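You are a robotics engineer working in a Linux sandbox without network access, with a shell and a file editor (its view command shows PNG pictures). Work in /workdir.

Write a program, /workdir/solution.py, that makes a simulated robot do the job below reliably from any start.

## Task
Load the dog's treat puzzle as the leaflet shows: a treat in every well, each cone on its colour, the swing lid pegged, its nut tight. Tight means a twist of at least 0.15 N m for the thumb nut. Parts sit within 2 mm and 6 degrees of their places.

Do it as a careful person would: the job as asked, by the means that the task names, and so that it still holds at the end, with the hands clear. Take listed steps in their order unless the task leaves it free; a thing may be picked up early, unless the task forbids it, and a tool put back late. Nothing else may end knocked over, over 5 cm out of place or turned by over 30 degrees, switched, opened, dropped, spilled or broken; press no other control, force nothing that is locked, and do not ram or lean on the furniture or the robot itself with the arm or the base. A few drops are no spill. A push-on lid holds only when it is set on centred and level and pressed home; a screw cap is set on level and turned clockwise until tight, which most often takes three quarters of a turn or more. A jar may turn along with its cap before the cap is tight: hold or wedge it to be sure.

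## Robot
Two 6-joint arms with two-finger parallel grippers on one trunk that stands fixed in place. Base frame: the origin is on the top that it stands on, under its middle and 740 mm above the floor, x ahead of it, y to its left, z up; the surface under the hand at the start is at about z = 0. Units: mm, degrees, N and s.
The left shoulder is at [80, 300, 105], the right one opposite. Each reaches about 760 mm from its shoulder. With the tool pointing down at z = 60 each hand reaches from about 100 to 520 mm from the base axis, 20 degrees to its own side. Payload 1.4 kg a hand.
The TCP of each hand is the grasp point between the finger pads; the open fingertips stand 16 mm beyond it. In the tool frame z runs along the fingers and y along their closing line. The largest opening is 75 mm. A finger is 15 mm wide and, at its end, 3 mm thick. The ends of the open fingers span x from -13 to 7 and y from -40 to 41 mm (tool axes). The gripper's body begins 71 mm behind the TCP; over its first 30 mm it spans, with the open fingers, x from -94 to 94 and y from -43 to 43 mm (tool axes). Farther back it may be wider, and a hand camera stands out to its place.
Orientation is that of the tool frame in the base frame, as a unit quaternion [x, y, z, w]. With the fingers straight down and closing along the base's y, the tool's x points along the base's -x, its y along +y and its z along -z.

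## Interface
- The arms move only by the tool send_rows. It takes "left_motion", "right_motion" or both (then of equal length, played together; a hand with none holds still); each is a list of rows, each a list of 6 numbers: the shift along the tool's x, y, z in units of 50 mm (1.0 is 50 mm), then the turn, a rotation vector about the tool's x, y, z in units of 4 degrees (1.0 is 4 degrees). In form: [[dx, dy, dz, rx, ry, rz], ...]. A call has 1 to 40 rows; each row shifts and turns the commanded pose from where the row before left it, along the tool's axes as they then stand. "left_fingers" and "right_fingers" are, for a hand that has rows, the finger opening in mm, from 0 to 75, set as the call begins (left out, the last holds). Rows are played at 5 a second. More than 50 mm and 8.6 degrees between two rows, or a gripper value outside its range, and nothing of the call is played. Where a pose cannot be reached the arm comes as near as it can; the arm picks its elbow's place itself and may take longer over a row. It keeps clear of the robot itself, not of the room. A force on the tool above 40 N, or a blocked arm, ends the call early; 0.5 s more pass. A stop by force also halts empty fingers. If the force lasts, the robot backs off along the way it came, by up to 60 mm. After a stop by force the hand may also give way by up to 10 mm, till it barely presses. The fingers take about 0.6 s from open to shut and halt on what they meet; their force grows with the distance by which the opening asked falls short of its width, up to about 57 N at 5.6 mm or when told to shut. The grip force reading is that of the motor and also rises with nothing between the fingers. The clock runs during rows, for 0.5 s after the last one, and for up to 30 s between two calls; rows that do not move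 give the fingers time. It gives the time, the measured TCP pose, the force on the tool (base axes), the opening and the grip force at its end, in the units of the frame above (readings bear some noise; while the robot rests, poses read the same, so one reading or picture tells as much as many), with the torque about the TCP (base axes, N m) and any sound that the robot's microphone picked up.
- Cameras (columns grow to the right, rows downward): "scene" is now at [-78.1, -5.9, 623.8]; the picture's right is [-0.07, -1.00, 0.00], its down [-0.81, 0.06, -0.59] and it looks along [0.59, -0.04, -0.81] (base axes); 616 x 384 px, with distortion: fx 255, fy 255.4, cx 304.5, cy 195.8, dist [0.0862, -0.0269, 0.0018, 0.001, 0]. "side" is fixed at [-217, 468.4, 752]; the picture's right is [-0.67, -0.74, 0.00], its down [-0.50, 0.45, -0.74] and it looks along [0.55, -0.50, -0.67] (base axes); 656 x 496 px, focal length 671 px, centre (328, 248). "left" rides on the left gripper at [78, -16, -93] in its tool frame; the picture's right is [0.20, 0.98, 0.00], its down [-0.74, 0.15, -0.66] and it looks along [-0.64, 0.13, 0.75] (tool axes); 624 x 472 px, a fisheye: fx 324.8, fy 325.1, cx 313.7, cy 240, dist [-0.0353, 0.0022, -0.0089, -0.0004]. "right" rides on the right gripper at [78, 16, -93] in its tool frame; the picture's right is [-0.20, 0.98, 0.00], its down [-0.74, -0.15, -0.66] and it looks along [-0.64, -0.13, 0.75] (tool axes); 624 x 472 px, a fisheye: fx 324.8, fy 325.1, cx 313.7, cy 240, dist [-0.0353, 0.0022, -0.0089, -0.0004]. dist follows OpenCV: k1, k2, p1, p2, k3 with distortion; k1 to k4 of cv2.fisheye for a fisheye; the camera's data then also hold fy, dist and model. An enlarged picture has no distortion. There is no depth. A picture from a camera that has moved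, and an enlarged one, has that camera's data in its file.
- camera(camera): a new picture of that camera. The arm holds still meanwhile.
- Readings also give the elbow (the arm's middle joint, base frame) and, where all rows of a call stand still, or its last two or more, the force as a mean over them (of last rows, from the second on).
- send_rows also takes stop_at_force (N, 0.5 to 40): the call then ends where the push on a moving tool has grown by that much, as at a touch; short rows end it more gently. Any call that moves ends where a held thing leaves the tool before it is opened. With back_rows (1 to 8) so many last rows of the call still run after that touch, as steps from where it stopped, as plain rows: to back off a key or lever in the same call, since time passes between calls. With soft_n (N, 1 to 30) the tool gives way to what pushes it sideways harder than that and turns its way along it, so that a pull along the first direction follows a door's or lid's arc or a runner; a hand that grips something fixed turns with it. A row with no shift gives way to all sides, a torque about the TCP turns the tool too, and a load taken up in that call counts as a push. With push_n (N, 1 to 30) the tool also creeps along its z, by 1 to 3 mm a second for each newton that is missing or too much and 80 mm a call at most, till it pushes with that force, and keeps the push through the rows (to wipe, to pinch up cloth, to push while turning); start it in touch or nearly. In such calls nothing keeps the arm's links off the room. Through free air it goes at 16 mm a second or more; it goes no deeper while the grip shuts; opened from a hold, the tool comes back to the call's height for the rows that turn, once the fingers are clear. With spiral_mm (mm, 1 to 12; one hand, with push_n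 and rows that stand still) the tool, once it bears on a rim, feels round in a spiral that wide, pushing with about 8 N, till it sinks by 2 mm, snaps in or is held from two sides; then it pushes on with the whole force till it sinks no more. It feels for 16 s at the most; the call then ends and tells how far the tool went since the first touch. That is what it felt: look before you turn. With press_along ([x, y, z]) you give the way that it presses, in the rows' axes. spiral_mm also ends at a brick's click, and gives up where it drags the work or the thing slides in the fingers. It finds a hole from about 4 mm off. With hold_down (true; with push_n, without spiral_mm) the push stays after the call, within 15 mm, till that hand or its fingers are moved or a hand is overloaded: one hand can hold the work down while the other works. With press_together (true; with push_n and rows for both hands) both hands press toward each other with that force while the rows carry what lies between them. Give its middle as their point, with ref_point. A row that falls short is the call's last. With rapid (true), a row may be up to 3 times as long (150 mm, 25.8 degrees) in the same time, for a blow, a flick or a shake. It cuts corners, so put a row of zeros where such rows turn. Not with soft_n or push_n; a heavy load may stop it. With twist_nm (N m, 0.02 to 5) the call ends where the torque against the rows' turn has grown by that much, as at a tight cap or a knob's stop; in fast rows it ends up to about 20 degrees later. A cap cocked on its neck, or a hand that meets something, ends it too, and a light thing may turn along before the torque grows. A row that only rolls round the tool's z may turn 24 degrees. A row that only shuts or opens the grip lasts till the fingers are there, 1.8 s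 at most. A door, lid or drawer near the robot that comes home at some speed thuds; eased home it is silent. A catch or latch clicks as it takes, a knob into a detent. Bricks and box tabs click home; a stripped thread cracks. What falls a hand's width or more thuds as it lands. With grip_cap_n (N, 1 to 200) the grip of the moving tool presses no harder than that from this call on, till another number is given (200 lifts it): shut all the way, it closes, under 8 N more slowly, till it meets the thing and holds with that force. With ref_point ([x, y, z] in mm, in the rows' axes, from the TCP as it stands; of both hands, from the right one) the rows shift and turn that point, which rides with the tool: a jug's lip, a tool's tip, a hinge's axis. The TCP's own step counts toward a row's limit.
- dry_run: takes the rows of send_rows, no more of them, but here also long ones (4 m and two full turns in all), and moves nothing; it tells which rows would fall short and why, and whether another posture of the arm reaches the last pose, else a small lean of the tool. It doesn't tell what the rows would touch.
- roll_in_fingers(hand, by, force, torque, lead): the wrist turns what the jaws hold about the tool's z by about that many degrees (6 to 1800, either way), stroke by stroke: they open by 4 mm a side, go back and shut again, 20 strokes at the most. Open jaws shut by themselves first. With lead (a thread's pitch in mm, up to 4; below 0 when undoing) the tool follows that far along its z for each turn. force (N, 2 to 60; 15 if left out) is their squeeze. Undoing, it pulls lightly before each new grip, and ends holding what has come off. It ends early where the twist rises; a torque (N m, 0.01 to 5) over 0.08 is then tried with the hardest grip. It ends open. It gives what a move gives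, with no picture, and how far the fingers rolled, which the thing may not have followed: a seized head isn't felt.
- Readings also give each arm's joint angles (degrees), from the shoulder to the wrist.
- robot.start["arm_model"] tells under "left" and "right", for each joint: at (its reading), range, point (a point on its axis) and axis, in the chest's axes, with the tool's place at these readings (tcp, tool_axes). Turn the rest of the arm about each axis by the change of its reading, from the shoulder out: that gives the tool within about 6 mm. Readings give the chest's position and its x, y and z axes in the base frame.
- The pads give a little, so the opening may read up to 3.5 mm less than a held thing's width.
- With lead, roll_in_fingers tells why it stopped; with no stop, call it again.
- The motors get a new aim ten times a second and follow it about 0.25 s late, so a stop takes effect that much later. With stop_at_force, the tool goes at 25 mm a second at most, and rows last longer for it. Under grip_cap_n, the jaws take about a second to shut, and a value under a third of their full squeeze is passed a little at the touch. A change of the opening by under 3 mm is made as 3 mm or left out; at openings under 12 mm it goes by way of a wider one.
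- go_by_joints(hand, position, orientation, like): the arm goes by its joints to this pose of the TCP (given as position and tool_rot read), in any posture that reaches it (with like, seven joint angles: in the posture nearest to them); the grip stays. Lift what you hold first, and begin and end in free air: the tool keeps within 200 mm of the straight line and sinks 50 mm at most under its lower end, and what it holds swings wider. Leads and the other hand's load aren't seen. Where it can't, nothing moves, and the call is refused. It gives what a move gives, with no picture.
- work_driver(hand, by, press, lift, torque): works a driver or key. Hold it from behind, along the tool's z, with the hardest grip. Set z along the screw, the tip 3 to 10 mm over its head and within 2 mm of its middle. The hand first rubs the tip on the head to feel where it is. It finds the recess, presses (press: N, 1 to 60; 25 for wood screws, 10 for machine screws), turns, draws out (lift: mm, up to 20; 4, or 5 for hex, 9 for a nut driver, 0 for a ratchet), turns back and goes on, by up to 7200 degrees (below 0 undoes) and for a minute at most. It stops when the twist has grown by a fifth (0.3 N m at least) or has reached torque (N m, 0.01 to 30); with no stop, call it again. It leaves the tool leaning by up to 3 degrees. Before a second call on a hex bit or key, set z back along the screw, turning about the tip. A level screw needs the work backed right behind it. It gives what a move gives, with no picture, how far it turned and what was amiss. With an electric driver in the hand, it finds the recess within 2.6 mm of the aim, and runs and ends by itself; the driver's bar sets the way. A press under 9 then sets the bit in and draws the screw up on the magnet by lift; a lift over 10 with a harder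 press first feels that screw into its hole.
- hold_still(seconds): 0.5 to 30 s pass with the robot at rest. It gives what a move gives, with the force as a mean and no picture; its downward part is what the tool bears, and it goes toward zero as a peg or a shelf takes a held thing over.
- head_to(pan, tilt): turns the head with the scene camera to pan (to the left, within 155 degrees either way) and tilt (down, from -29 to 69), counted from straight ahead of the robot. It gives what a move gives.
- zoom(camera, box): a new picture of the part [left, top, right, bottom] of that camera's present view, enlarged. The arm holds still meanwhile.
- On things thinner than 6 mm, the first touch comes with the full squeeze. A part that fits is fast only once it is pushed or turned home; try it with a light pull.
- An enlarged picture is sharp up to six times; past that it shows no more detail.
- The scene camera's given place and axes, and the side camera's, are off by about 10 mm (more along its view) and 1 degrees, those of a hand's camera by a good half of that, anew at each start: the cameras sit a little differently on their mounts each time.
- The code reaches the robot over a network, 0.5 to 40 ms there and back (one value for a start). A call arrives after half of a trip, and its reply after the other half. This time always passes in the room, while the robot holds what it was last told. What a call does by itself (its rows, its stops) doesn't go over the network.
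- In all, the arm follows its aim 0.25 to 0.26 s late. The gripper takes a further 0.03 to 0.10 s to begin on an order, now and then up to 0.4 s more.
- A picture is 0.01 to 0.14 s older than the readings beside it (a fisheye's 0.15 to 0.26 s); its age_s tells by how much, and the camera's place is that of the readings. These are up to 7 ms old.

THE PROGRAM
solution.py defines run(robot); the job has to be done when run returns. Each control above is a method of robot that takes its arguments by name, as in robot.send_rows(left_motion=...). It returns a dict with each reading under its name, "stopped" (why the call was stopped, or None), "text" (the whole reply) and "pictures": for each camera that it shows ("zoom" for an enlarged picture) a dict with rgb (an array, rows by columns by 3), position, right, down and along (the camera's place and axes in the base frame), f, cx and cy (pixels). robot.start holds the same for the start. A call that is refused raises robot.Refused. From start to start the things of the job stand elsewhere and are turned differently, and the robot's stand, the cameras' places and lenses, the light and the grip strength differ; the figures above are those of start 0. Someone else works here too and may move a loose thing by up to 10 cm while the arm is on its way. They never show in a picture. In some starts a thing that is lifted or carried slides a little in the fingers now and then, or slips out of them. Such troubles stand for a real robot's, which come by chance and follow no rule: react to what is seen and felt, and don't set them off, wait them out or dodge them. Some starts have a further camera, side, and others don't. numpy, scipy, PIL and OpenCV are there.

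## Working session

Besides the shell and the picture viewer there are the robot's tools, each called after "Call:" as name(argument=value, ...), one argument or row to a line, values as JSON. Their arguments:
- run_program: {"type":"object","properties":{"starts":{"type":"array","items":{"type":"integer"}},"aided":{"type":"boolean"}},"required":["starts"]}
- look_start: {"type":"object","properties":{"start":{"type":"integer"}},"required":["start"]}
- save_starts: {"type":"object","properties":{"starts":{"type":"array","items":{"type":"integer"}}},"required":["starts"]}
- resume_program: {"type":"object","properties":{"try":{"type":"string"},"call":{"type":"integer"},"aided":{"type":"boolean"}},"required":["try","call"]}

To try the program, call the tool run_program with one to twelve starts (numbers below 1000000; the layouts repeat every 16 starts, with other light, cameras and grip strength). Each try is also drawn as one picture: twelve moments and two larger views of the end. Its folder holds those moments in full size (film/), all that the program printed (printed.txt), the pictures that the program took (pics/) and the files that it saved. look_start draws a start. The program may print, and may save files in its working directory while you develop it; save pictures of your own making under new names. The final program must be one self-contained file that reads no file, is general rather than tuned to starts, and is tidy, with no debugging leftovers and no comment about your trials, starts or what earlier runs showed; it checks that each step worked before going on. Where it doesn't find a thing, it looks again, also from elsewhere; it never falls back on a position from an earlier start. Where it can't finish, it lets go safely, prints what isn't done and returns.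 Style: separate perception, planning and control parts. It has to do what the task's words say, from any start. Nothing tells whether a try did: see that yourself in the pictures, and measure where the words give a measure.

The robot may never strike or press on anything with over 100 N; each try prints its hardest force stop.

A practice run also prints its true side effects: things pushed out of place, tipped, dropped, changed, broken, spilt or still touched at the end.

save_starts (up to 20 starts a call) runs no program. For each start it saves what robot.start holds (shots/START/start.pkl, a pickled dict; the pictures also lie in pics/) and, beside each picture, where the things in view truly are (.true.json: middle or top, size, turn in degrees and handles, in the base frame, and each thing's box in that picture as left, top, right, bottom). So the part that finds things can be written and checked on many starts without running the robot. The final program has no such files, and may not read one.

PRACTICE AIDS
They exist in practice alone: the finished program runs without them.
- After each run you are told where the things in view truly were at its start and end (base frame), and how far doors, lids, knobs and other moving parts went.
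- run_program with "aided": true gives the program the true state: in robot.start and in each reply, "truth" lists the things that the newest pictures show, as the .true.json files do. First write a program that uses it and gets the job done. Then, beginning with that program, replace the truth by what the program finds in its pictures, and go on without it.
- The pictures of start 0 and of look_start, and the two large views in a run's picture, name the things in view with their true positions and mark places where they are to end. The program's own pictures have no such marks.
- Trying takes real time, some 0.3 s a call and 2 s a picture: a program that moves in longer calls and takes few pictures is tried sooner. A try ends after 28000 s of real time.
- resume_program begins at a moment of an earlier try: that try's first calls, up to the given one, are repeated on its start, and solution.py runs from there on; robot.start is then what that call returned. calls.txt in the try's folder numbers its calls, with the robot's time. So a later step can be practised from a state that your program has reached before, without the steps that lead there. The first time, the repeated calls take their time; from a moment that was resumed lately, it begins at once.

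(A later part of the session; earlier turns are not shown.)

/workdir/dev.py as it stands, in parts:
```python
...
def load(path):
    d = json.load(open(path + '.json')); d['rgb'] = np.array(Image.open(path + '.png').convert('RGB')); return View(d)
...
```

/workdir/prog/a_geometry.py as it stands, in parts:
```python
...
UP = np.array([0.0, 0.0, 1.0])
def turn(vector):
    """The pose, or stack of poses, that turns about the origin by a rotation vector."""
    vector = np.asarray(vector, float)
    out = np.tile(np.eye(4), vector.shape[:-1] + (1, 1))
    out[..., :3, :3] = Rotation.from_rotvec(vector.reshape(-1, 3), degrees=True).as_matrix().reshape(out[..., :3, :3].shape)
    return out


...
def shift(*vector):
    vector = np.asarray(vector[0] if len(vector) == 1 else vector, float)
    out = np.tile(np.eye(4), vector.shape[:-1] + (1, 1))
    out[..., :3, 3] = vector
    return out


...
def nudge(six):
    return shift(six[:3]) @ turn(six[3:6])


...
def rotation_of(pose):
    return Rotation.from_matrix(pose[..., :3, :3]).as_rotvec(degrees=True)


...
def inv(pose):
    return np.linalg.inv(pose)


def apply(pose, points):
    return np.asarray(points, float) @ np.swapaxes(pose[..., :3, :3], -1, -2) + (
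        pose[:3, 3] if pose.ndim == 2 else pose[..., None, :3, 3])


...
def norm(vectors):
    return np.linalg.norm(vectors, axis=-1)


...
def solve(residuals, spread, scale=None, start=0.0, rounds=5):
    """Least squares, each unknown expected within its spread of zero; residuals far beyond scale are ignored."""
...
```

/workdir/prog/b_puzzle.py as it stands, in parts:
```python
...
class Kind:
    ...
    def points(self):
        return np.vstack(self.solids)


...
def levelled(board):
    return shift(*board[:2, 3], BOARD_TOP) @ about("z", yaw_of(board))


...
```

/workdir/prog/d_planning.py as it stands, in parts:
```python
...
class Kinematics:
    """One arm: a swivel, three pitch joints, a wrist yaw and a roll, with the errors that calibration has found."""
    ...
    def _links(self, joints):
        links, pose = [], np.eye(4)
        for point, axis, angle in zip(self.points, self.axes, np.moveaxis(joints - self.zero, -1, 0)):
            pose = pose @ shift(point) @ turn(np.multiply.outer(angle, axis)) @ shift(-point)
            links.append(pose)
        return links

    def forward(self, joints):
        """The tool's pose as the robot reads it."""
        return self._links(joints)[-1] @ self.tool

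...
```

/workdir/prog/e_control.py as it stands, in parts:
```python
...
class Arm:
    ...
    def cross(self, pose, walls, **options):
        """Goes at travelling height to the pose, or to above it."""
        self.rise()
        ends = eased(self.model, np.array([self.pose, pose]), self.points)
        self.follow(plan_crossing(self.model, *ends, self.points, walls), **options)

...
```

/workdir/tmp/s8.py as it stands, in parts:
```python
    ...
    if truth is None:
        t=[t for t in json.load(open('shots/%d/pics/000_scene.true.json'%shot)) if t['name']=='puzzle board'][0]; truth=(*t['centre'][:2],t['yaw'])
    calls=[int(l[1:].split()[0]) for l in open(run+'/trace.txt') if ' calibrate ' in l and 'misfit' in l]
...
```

View /workdir/tmp/m.png

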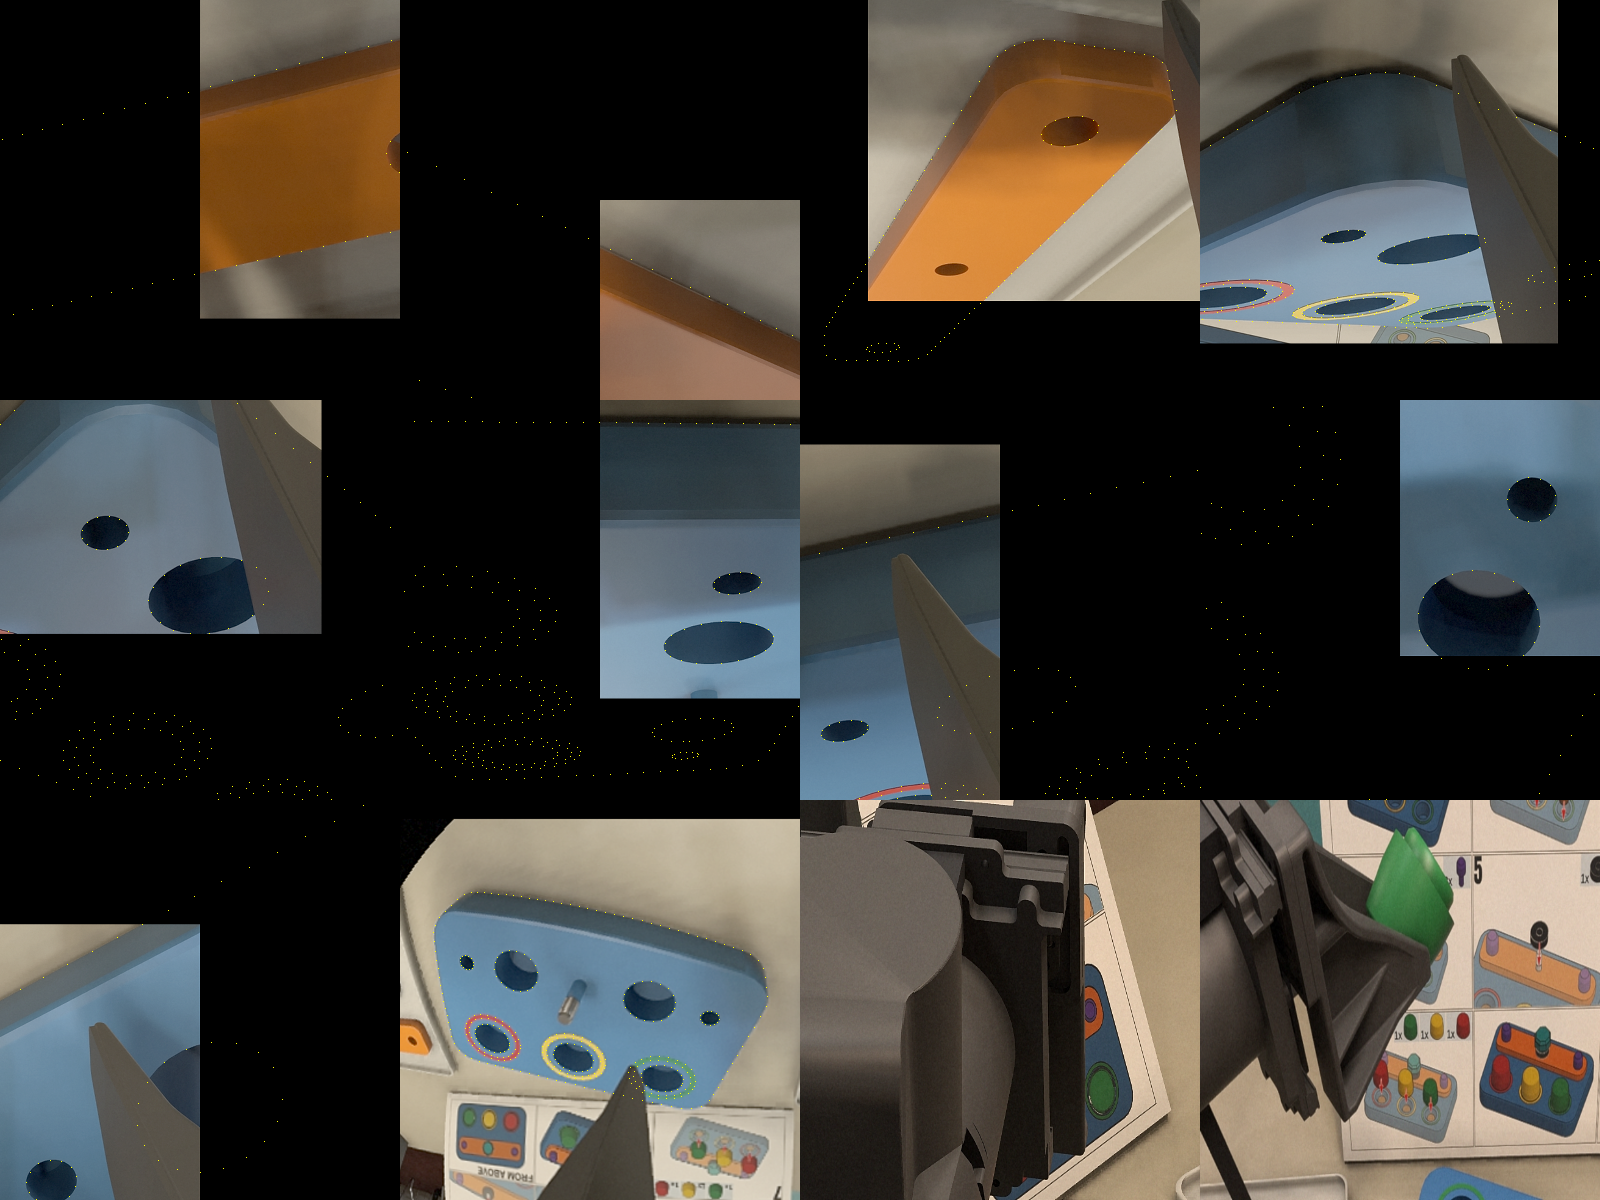

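```bash
cd /workdir && sed -i "s/%shot)) if t\['name'\]/%shot))['things'] if t['name']/" tmp/s8.py && python3 tmp/s8.py | tail -4
```

```text
runs/010_start5 right mis 0.64 radial 5.5 [2.16 5.49] yaw 0.3 [-0.06  0.46 -0.5  -0.91 -1.37  0.35] [1.13 0.93 0.52] [-7.32 -0.29 -0.87] 0.89
runs/009_start4 left mis 12.25 radial -11.5 [-52.35 -19.98] yaw 1.2 [ -0.48   0.81 -11.69  10.45  -1.19   3.17] [ 5.17 -8.16 23.76] [-30.93   1.19  -1.51] 0.98
runs/009_start4 left mis 0.67 radial -20.4 [-63.   -15.59] yaw 0.8 [ 0.02  0.86 -0.73 -0.17 -0.62  0.74] [ 1.49  0.   -4.17] [-6.74  0.29 -1.13] 0.89
runs/009_start4 right mis 0.55 radial -44.9 [-63.81  -9.37] yaw 0.6 [ 0.    0.81  0.16 -0.36 -0.24  0.08] [ 2.78  2.01 -0.71] [-4.08 -0.13 -1.  ] 0.92
```

View /workdir/tmp/m.png

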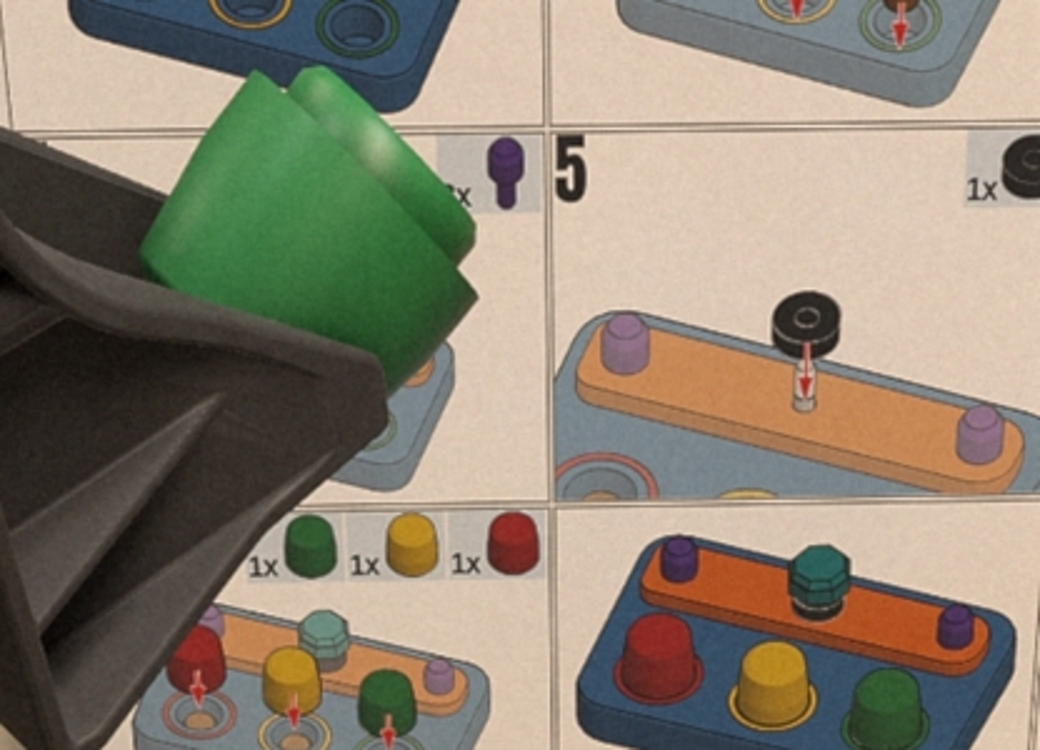

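```bash
cd /workdir && cat > tmp/s9.py <<'E'
exec(open('dev.py').read())
C=pickle.load(open('tmp/cal.pkl','rb')); C=[c for c in C if c[1]!=4]+[c[:3]+(None,)+c[4:] for c in C[-2:]]
def cal(m,S,rays,dq=2,sz=4,tcp=1e3,sag=1e-3,tool=1e-3,tilt=1):
    joints,reported,boards=(np.array(c) for c in zip(*S)); first=levelled(reported[0]@boards[0]); F=m.forward(joints); mount=inv(F[0])@reported[0]
    noise=np.outer(norm(boards[:,:3,3])/200,[.4,.4,.4,.12,.12,.12])
    L=m._links(joints); cm=apply(L[5],m.points[5][None]+[0,0,-40])[:,0]; fore=apply(L[2],(m.points[2]+m.points[3])[None]/2)[:,0]
    def lever(j,p): return np.einsum('ni,ni->n',np.cross(p-apply(L[j],m.points[j][None])[:,0],-UP),L[j][:,:3,:3]@m.axes[j])
    tq=np.zeros((len(S),6))
    for j in (1,2,3,4): tq[:,j]=(lever(j,cm)+(1.2*lever(j,fore) if j<3 else 0))/300
    def parts(x):
        st=shift(m.base+UP*x[12])@turn([x[13],x[14],0])@shift(-m.base)
        T=st@m.forward(joints+x[:6]+tq*np.r_[0,x[20:24],0])@nudge(x[24:30])
        return first@nudge([x[15],x[16],0,0,0,x[17]]),T
    def mis(x):
        b,T=parts(x); slip=nudge(x[6:12]); e=inv(b)@T@mount@slip@boards
        tips=apply(inv(mount@slip),[[4+x[18],s*(39.3+x[19]),16] for s in(-1,1)])
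        return np.r_[(np.c_[e[:,:3,3],rotation_of(e)]/noise).ravel(),np.cross(tips,rays).ravel()/.2,(T-F)[:,:3,3].mean(0)/tcp]
    x,l=solve(mis,[dq]*6+[5,5,9]+[.7]*3+[sz,tilt,tilt,50,50,10,.5,.4]+[sag]*4+[3*tool]*3+[2*tool]*3)
    b,T=parts(x); return b,np.sqrt(np.mean(l[:-3]**2)),x,(T-F)[:,:3,3].mean(0)
for kw in (dict(),dict(dq=4,sz=1),dict(dq=4,sz=1,tilt=.1,sag=1.5),dict(dq=4,sz=1,tilt=.1,sag=1.5,tool=1),dict(dq=4,sz=4,tcp=4)):
    print(kw)
    for run,shot,side,truth,S,rays in C:
        m=Kinematics(pickle.load(open('shots/%d/start.pkl'%shot,'rb')),side); b,mis,x,d=cal(m,S,rays,**kw)
        print(' ',shot,side[0],'mis %.2f'%mis,'rad %5.1f'%(norm(b[:2,3]-m.base[:2])-norm(np.array(truth[:2])-m.base[:2]) if truth else 0),x[:6].round(1),'sz %.1f'%x[12],'slip',x[6:9].round(),'sag',x[20:24].round(1),'tool',x[24:30].round(1) if 'tool' in kw else '','tcp',d.round())
E
python3 tmp/s9.py
```

```text
{}
  0 l mis 0.65 rad   4.7 [ 0.1  0.5 -0.3 -0.5 -0.6  3.6] sz -2.7 slip [-3.  2. -4.] sag [0. 0. 0. 0.] tool  tcp [-2. -6. -2.]
  0 r mis 0.82 rad -14.0 [-0.2 -0.1 -1.1  6.2 -1.3  0. ] sz -10.4 slip [  0.   5. -13.] sag [0. 0. 0. 0.] tool  tcp [-17. -11.  -5.]
  0 l mis 0.69 rad   5.7 [ 0.2  0.7 -0.2 -0.9 -0.6  3.6] sz -1.5 slip [-3.  2. -5.] sag [0. 0. 0. 0.] tool  tcp [-2. -7. -3.]
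  11 l mis 0.70 rad  -1.9 [-0.1  0.6 -0.3  0.1  0.9 -1.8] sz -5.2 slip [ -1.   2. -10.] sag [ 0.  0.  0. -0.] tool  tcp [ 2.  1. -6.]
  11 r mis 0.75 rad  -1.5 [-0.1  0.4 -0.4  0.4 -0.1 -2.7] sz -3.3 slip [ 6.  6. -9.] sag [0. 0. 0. 0.] tool  tcp [ 0. -1. -3.]
  5 l mis 0.92 rad  -0.7 [-0.1  0.4 -0.7  1.7 -2.7 -0.4] sz -6.4 slip [-2. -0. -0.] sag [0. 0. 0. 0.] tool  tcp [-10.  -1.  -5.]
  5 r mis 0.65 rad   5.5 [-0.1  0.5 -0.5 -0.9 -1.4  0.3] sz -4.9 slip [1. 1. 1.] sag [ 0.  0.  0. -0.] tool  tcp [-1.  7. -4.]
  4 l mis 0.67 rad   0.0 [ 0.   0.9 -0.7 -0.2 -0.6  0.7] sz -4.0 slip [ 1.  0. -4.] sag [0. 0. 0. 0.] tool  tcp [-2. -5. -4.]
  4 r mis 0.55 rad   0.0 [ 0.   0.8  0.1 -0.3 -0.2  0.1] sz -2.4 slip [ 3.  2. -1.] sag [ 0.  0.  0. -0.] tool  tcp [-2.  2. -4.]
{'dq': 4, 'sz': 1}
  0 l mis 0.68 rad   5.0 [ 0.4  0.6 -0.  -0.9 -0.6  3.6] sz -0.7 slip [-3.  2. -4.] sag [0. 0. 0. 0.] tool  tcp [-3. -7. -2.]
  0 r mis 1.16 rad -13.4 [-0.5  0.   0.2  4.8 -1.3  0.1] sz -3.3 slip [ -0.   4. -13.] sag [ 0.  0.  0. -0.] tool  tcp [-15. -11.  -5.]
  0 l mis 0.69 rad   5.9 [ 0.4  0.8 -0.1 -1.1 -0.6  3.6] sz -0.4 slip [-3.  2. -5.] sag [0. 0. 0. 0.] tool  tcp [-3. -8. -3.]
  11 l mis 0.80 rad  -1.7 [-0.4  0.7  0.4 -0.7  0.9 -1.8] sz -1.6 slip [ -1.   2. -10.] sag [ 0.  0.  0. -0.] tool  tcp [ 4.  1. -6.]
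  11 r mis 0.78 rad  -1.5 [-0.4  0.4  0.2 -0.2 -0.1 -2.7] sz -0.6 slip [ 6.  6. -9.] sag [0. 0. 0. 0.] tool  tcp [ 2. -2. -3.]
  5 l mis 1.04 rad  -0.1 [-0.4  0.6 -0.1  1.  -2.7 -0.3] sz -2.4 slip [-2. -0. -0.] sag [0. 0. 0. 0.] tool  tcp [-8. -1. -5.]
  5 r mis 0.73 rad   5.6 [-0.2  0.5  0.2 -1.7 -1.3  0.4] sz -1.3 slip [1. 1. 1.] sag [ 0.  0.  0. -0.] tool  tcp [-1.  7. -4.]
  4 l mis 0.74 rad   0.0 [ 0.   0.9 -0.2 -0.7 -0.6  0.8] sz -1.4 slip [ 1. -0. -4.] sag [0. 0. 0. 0.] tool  tcp [-2. -5. -4.]
  4 r mis 0.57 rad   0.0 [ 0.   0.8  0.6 -0.8 -0.2  0.1] sz -0.4 slip [ 3.  2. -1.] sag [ 0.  0.  0. -0.] tool  tcp [-2.  1. -4.]
{'dq': 4, 'sz': 1, 'tilt': 0.1, 'sag': 1.5}
  0 l mis 0.70 rad   4.1 [ 0.5 -0.4  0.4 -1.2 -0.3  3.7] sz -0.1 slip [-2.  2. -4.] sag [0.2 0.1 0.9 0.3] tool  tcp [-3. -6. -2.]
  0 r mis 0.82 rad -14.9 [-0.5  0.1  0.6  4.2 -1.4  0.1] sz -1.3 slip [  0.   4. -12.] sag [0.1 0.2 2.9 1.7] tool  tcp [-17. -12.  -5.]
  0 l mis 0.70 rad   4.6 [ 0.5 -0.1 -0.  -1.2 -0.3  3.7] sz 0.0 slip [-3.  2. -4.] sag [0.1 0.4 0.6 1.7] tool  tcp [-3. -6. -2.]
  11 l mis 0.90 rad  -2.4 [-0.3 -0.3  1.3 -1.   1.3 -1.7] sz -0.6 slip [ -1.   2. -10.] sag [ 0.2 -0.2  1.5 -0.2] tool  tcp [ 4.  3. -6.]
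  11 r mis 0.63 rad  -2.3 [-0.3 -0.1  0.8 -0.3 -0.  -2.6] sz -0.1 slip [ 6.  6. -9.] sag [ 0.1 -0.2  2.1  1.1] tool  tcp [ 1. -2. -3.]
  5 l mis 0.79 rad  -1.3 [-0.3  0.1 -1.4  0.2 -2.4 -0.2] sz -0.2 slip [-2. -0.  1.] sag [0.  1.7 1.9 0.8] tool  tcp [-7.  1. -5.]
  5 r mis 0.79 rad   5.5 [-0.1 -0.4  1.3 -1.9 -1.   0.6] sz -0.6 slip [1. 1. 1.] sag [ 0.3 -0.5  1.9 -0.9] tool  tcp [ 0.  6. -4.]
  4 l mis 0.95 rad   0.0 [ 0.1  0.3 -0.9 -1.1 -0.1  0.8] sz 0.1 slip [ 1.  0. -4.] sag [0.  1.  1.1 0.2] tool  tcp [-1. -3. -4.]
  4 r mis 0.85 rad   0.0 [ 0.1  0.1  0.1 -0.9  0.2  0.1] sz 0.1 slip [ 3.  2. -1.] sag [ 0.1  0.6  0.1 -0.9] tool  tcp [-1.  0. -5.]
{'dq': 4, 'sz': 1, 'tilt': 0.1, 'sag': 1.5, 'tool': 1}
  0 l mis 0.69 rad   4.4 [ 0.5 -0.3  0.1 -0.9 -0.3  3.2] sz -0.1 slip [-2.  1. -4.] sag [0.1 0.2 0.9 0.6] tool [-0.1 -0.3  1.4 -0.1  0.2 -0.7] tcp [-3. -6. -2.]
  0 r mis 0.64 rad -14.8 [-0.5  0.1  0.6  4.4 -1.3 -0.2] sz -1.3 slip [  1.   3. -11.] sag [0.1 0.1 2.8 2. ] tool [ 0.4  1.1 -0.2 -0.2  0.3 -0.4] tcp [-17. -12.  -4.]
  0 l mis 0.70 rad   4.4 [ 0.5 -0.2  0.3 -1.4 -0.3  3.2] sz -0.0 slip [-2.  1. -5.] sag [0.1 0.4 0.5 1.5] tool [-0.5 -0.5 -0.6 -0.3  0.2 -0.6] tcp [-3. -6. -3.]
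  11 l mis 0.79 rad  -2.1 [-0.4 -0.2  1.2 -0.8  1.3 -1.5] sz -0.4 slip [-1.  1. -9.] sag [ 0.2 -0.3  1.5 -0. ] tool [ 0.9 -1.  -0.5 -0.   0.4  0.7] tcp [ 4.  3. -5.]
  11 r mis 0.52 rad  -2.4 [-0.3 -0.2  1.2 -0.6  0.  -1.7] sz -0.4 slip [ 4.  6. -9.] sag [ 0.1 -0.3  2.1  0.4] tool [ 0.1 -0.8 -1.7  0.6  0.2 -0.2] tcp [ 1. -3. -3.]
  5 l mis 0.69 rad  -1.4 [-0.3 -0.  -1.2  0.2 -2.3 -0.3] sz -0.3 slip [-3. -1.  0.] sag [0.  1.6 1.9 0.7] tool [ 0.1  0.8 -0.2  0.4  0.3 -0.2] tcp [-7.  1. -5.]
  5 r mis 0.75 rad   5.9 [-0.1 -0.2  0.9 -1.6 -1.   0.5] sz -0.4 slip [1. 2. 2.] sag [ 0.2 -0.5  2.  -0.5] tool [ 1.1  0.6  0.2  0.2 -0.2 -0.1] tcp [ 0.  6. -3.]
  4 l mis 0.95 rad   0.0 [ 0.1  0.3 -0.9 -1.1 -0.1  0.4] sz 0.1 slip [ 0. -0. -5.] sag [0.  1.  1.  0.2] tool [-1.   0.   1.   0.4 -0.1 -0.1] tcp [-0. -4. -5.]
  4 r mis 0.76 rad   0.0 [ 0.   0.1  0.4 -0.9  0.2  0.3] sz 0.2 slip [1. 2. 0.] sag [ 0.1  0.4 -0.3 -1. ] tool [ 0.6  0.9 -0.7  0.6  0.2 -0.2] tcp [-1.  0. -4.]
{'dq': 4, 'sz': 4, 'tcp': 4}
  0 l mis 0.65 rad   4.6 [-0.7  0.5 -0.3 -0.5 -0.6  3.6] sz -2.8 slip [-3.  2. -4.] sag [0. 0. 0. 0.] tool  tcp [ 2. -2. -2.]
  0 r mis 0.83 rad -13.5 [-0.9 -0.1 -1.4  6.4 -1.3  0.1] sz -10.8 slip [  0.   4. -13.] sag [ 0.  0.  0. -0.] tool  tcp [-14. -13.  -5.]
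  0 l mis 0.69 rad   5.5 [-0.7  0.7 -0.2 -0.9 -0.6  3.6] sz -1.5 slip [-3.  2. -5.] sag [0. 0. 0. 0.] tool  tcp [ 2. -3. -3.]
  11 l mis 0.70 rad  -1.9 [ 0.2  0.6 -0.3  0.1  0.9 -1.8] sz -5.2 slip [ -1.   2. -10.] sag [ 0.  0.  0. -0.] tool  tcp [ 0. -0. -6.]
  11 r mis 0.74 rad  -1.4 [ 0.   0.4 -0.5  0.5 -0.1 -2.7] sz -3.5 slip [ 6.  6. -9.] sag [0. 0. 0. 0.] tool  tcp [-0. -0. -3.]
  5 l mis 0.92 rad  -0.6 [-1.6  0.5 -0.8  1.8 -2.7 -0.4] sz -6.4 slip [-2. -0. -0.] sag [0. 0. 0. 0.] tool  tcp [-3.  3. -5.]
  5 r mis 0.65 rad   5.5 [-1.2  0.5 -0.5 -0.9 -1.4  0.4] sz -4.8 slip [1. 1. 1.] sag [ 0.  0.  0. -0.] tool  tcp [ 3.  4. -4.]
  4 l mis 0.67 rad   0.0 [-0.7  0.9 -0.8 -0.1 -0.6  0.8] sz -4.1 slip [ 2. -0. -4.] sag [0. 0. 0. 0.] tool  tcp [ 1. -2. -4.]
  4 r mis 0.56 rad   0.0 [-0.5  0.8  0.2 -0.4 -0.2  0.1] sz -2.2 slip [ 3.  2. -1.] sag [ 0.  0.  0. -0.] tool  tcp [-0.  0. -4.]
```

```bash
cd /workdir && grep -v "dry_run\|settle\|locate_board" runs/010_start5/trace.txt | cut -c1-130 | sed -n 3,62p
```

```text
[54 108s] survey peg(282,-372|0.0) peg(278,-434|0.0) thumb nut(271,-253|0.0) treat(194,81|0.0) treat(99,96|0.0) swing lid(389,-361
[54 108s] plan_move left treat from [342.  206.2   4. ] to (75.0, -40.0) cost 0.0
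[56 114s] locate_part treat  q=1.00/130 [ 1.5  0.4 -1.6  1.2 -1.5  3.3] at [343.5 206.6   2.4]
[61 120s] locate_part treat  q=1.00/130 [ 0.7 -0.   0.7 -0.8  0.7 -0.6] at [344.1 206.5   3.2]
[63 123s] lower left 0.6 [-1.2  0.6]
[65 126s] grip width 23.8 hold [ 1.4 -0.  25.1] tilt 1 q [ 18.  19. 105.  55.  93.   5.]
[71 132s] locate_part treat  q=0.93/81 [ 0.6 -0.   2.3  0.4  0.2 -0.2] at [193.8 -25.3  85.1]
[75 137s] locate_part treat  q=1.00/86 [-0.2 -0.   0.1  0.2  0.3 -0.5] at [193.1 -24.4  37.3]
[86 160s] lower left 1.4 [-1.2  1.4]
[90 164s] locate_part treat  q=0.88/73 [-0.1 -0.6 -1.  -0.5  0.6 -6.8] at [192.5 -26.3   9. ]
[90 164s] plan_move left treat from [194.2  81.3   0. ] to (0.0, -40.0) cost 0.0
[92 166s] locate_part treat  q=0.97/126 [ 0.2 -0.9  0.2 -0.6 -0.7 -0.9] at [194.4  80.5   0.2]
[97 172s] locate_part treat  q=0.92/120 [-0.1 -1.3 -0.8  1.3  1.   0.1] at [194.3  79.1  -0.6]
[99 174s] lower left -0.6 [ 0.3 -0.2]
[101 177s] grip width 23.8 hold [-0.4  0.  23.9] tilt 1 q [ 58.  11. 115.  53.  92.   3.]
[107 183s] locate_part treat  q=0.94/77 [ 0.7 -1.   0.2 -0.4 -0.2 -0.3] at [265.8 -22.4  84.9]
[111 188s] locate_part treat NONE q=0.22/18 
[111 188s] locate_part treat  q=0.99/87 [-0.2  0.7 -2.8  0.4  0.6 -0.5] at [265.6 -19.2  34.8]
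[114 197s] send_rows | left joints allow a turn about the tool's z of: [110.0, -130.0] stopped in row 4 (left hand): the held thin
[114 197s] SETBACK the left arm was stopped: stopped in row 4 (left hand): the held thing left the tool; the commanded pose is now
[125 206s] survey peg(282,-372|0.0) peg(278,-435|0.0) thumb nut(272,-253|0.0) treat(99,96|0.0) swing lid(390,-361|0.0) spacer(324,
[125 206s] plan_move right treat from [99.4 95.7  0. ] to (48.0, 36.0) cost 0.0
[127 215s] locate_part treat  q=1.00/130 [-1.8 -0.2 -1.2  1.7 -1.7 -0.1] at [97.6 95.5 -1.2]
[132 222s] locate_part treat  q=0.97/126 [-0.1  1.6  1.6 -0.9  0.7  4.9] at [97.5 97.2  0.4]
[134 225s] lower left 1.3 [ 1.  -1.5]
[136 228s] grip width 23.8 hold [ 1.6 -0.  25.8] tilt 2 q [84. 41. 70. 68. 91. -5.]
[142 234s] locate_part treat  q=1.00/93 [-1.  -1.   1.3 -0.4  1.2 -0.5] at [224.3 -97.3  84.6]
[147 242s] locate_part treat  q=1.00/93 [-0.2  0.1  0.2  0.1  0.5 -0.3] at [226.  -98.   37.1]
[149 244s] lower left -0.0 [0.6 0.1]
[153 248s] locate_part treat  q=0.84/70 [ 0.7 -0.1 -0.9 -1.1 -0.4  1.3] at [226.6 -99.5   8.4]
[153 248s] plan_move left treat from [308.1 126.6   4. ] to (-75.0, -40.0) cost 0.3
[156 258s] locate_part treat  q=1.00/130 [ 0.1 -0.8 -0.8 -0.4 -0.9 -9. ] at [308.1 125.8   3.2]
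[161 264s] locate_part treat  q=0.95/123 [  1.   -0.5  -0.4   0.5   0.2 133.6] at [309.1 125.3   2.8]
[163 267s] lower left 0.5 [-1.  1.]
[165 270s] grip width 23.4 hold [ 1.5  0.  25. ] tilt 1 q [ 37.  21. 102.  57.  92. -14.]
[171 277s] locate_part treat  q=1.00/83 [-0.9 -1.5  2.  -1.1  1.3  0.2] at [341.8 -14.4  87.5]
[175 282s] locate_part treat  q=1.00/83 [ 0.3  0.   0.2 -0.1  0.2 -0.2] at [341.5 -13.1  38.5]
[185 301s] lower left 0.8 [-0.8 -0.2]
[189 305s] locate_part treat  q=0.92/71 [-1.   1.9 -0.9  0.4  0.4  2. ] at [341.2 -11.8   8.7]
[189 305s] plan_move left treat from [416.2 337.1   4. ] to (-48.0, 36.0) cost 1.6
[192 314s] locate_part treat  q=0.97/126 [-3.3  2.7  2.3  0.7 -0.1 20.2] at [412.9 339.8   6.3]
[198 323s] locate_part treat  q=0.98/128 [ 0.7 -0.1 -1.4 -0.1 -0.1  4.5] at [413.5 339.6   4.9]
[200 326s] lower left 0.5 [-0.3 -0.4]
[202 329s] grip width 23.8 hold [-0.9  0.  25.4] tilt 4 q [-15.  25.  97.  59.  88.  73.]
[208 337s] locate_part treat  q=1.00/89 [-1.1 -0.4  0.6 -0.3  0.5 -0.1] at [323.1 -90.1  84.2]
[212 342s] locate_part treat  q=0.99/88 [ 0.2  0.   0.2 -0.2  0.   0.1] at [323.2 -89.7  37.7]
[232 394s] lower left -3.6 [ 0.9 -0.7]
[236 398s] locate_part treat  q=0.71/66 [ 0.9  0.8 -0.9 -1.4 -2.4  0.2] at [322.1 -91.2   9.3]
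[236 398s] plan_move left treat from [257.6 -17.   33. ] to (0.0, -40.0) cost 3.5
[239 403s] locate_part treat NONE q=0.25/32 
[239 403s] SETBACK the treat is not where it was seen
[249 411s] survey peg(281,-372|0.0) peg(277,-434|0.0) thumb nut(272,-253|0.0) swing lid(389,-361|0.0) spacer(323,-275|0.0) treat(2
[249 411s] plan_move right swing lid from [ 388.9 -361.1    4. ] to (0.0, 36.0) cost 1.5
[251 416s] locate_part swing lid  q=0.83/125 [-0.6  2.1  1.7 -0.1 -0.1  0.1] at [ 388.3 -359.     5.7]
[257 426s] locate_part swing lid  q=0.83/121 [ 1.  -1.2  0.2 -0.  -0.1 -0.1] at [ 389.3 -360.2    5.8]
[259 428s] lower left 0.7 [ 0.1 -1.4]
[261 431s] grip width 44.6 hold [-1.4 -0.  19.2] tilt 0 q [-15.  22. 101.  58.  91.  77.]
[267 438s] locate_part swing lid  q=0.74/94 [ 0.1  0.2  0.7 -0.  -0.1 -0. ] at [275.1 -94.7  82.4]
[271 443s] locate_part swing lid  q=0.75/94 [-0.1  0.2 -0.1  0.1 -0.1 -0.1] at [272.5 -93.9  69. ]
[287 475s] lower left 0.9 [-0.7 -0.8]
```

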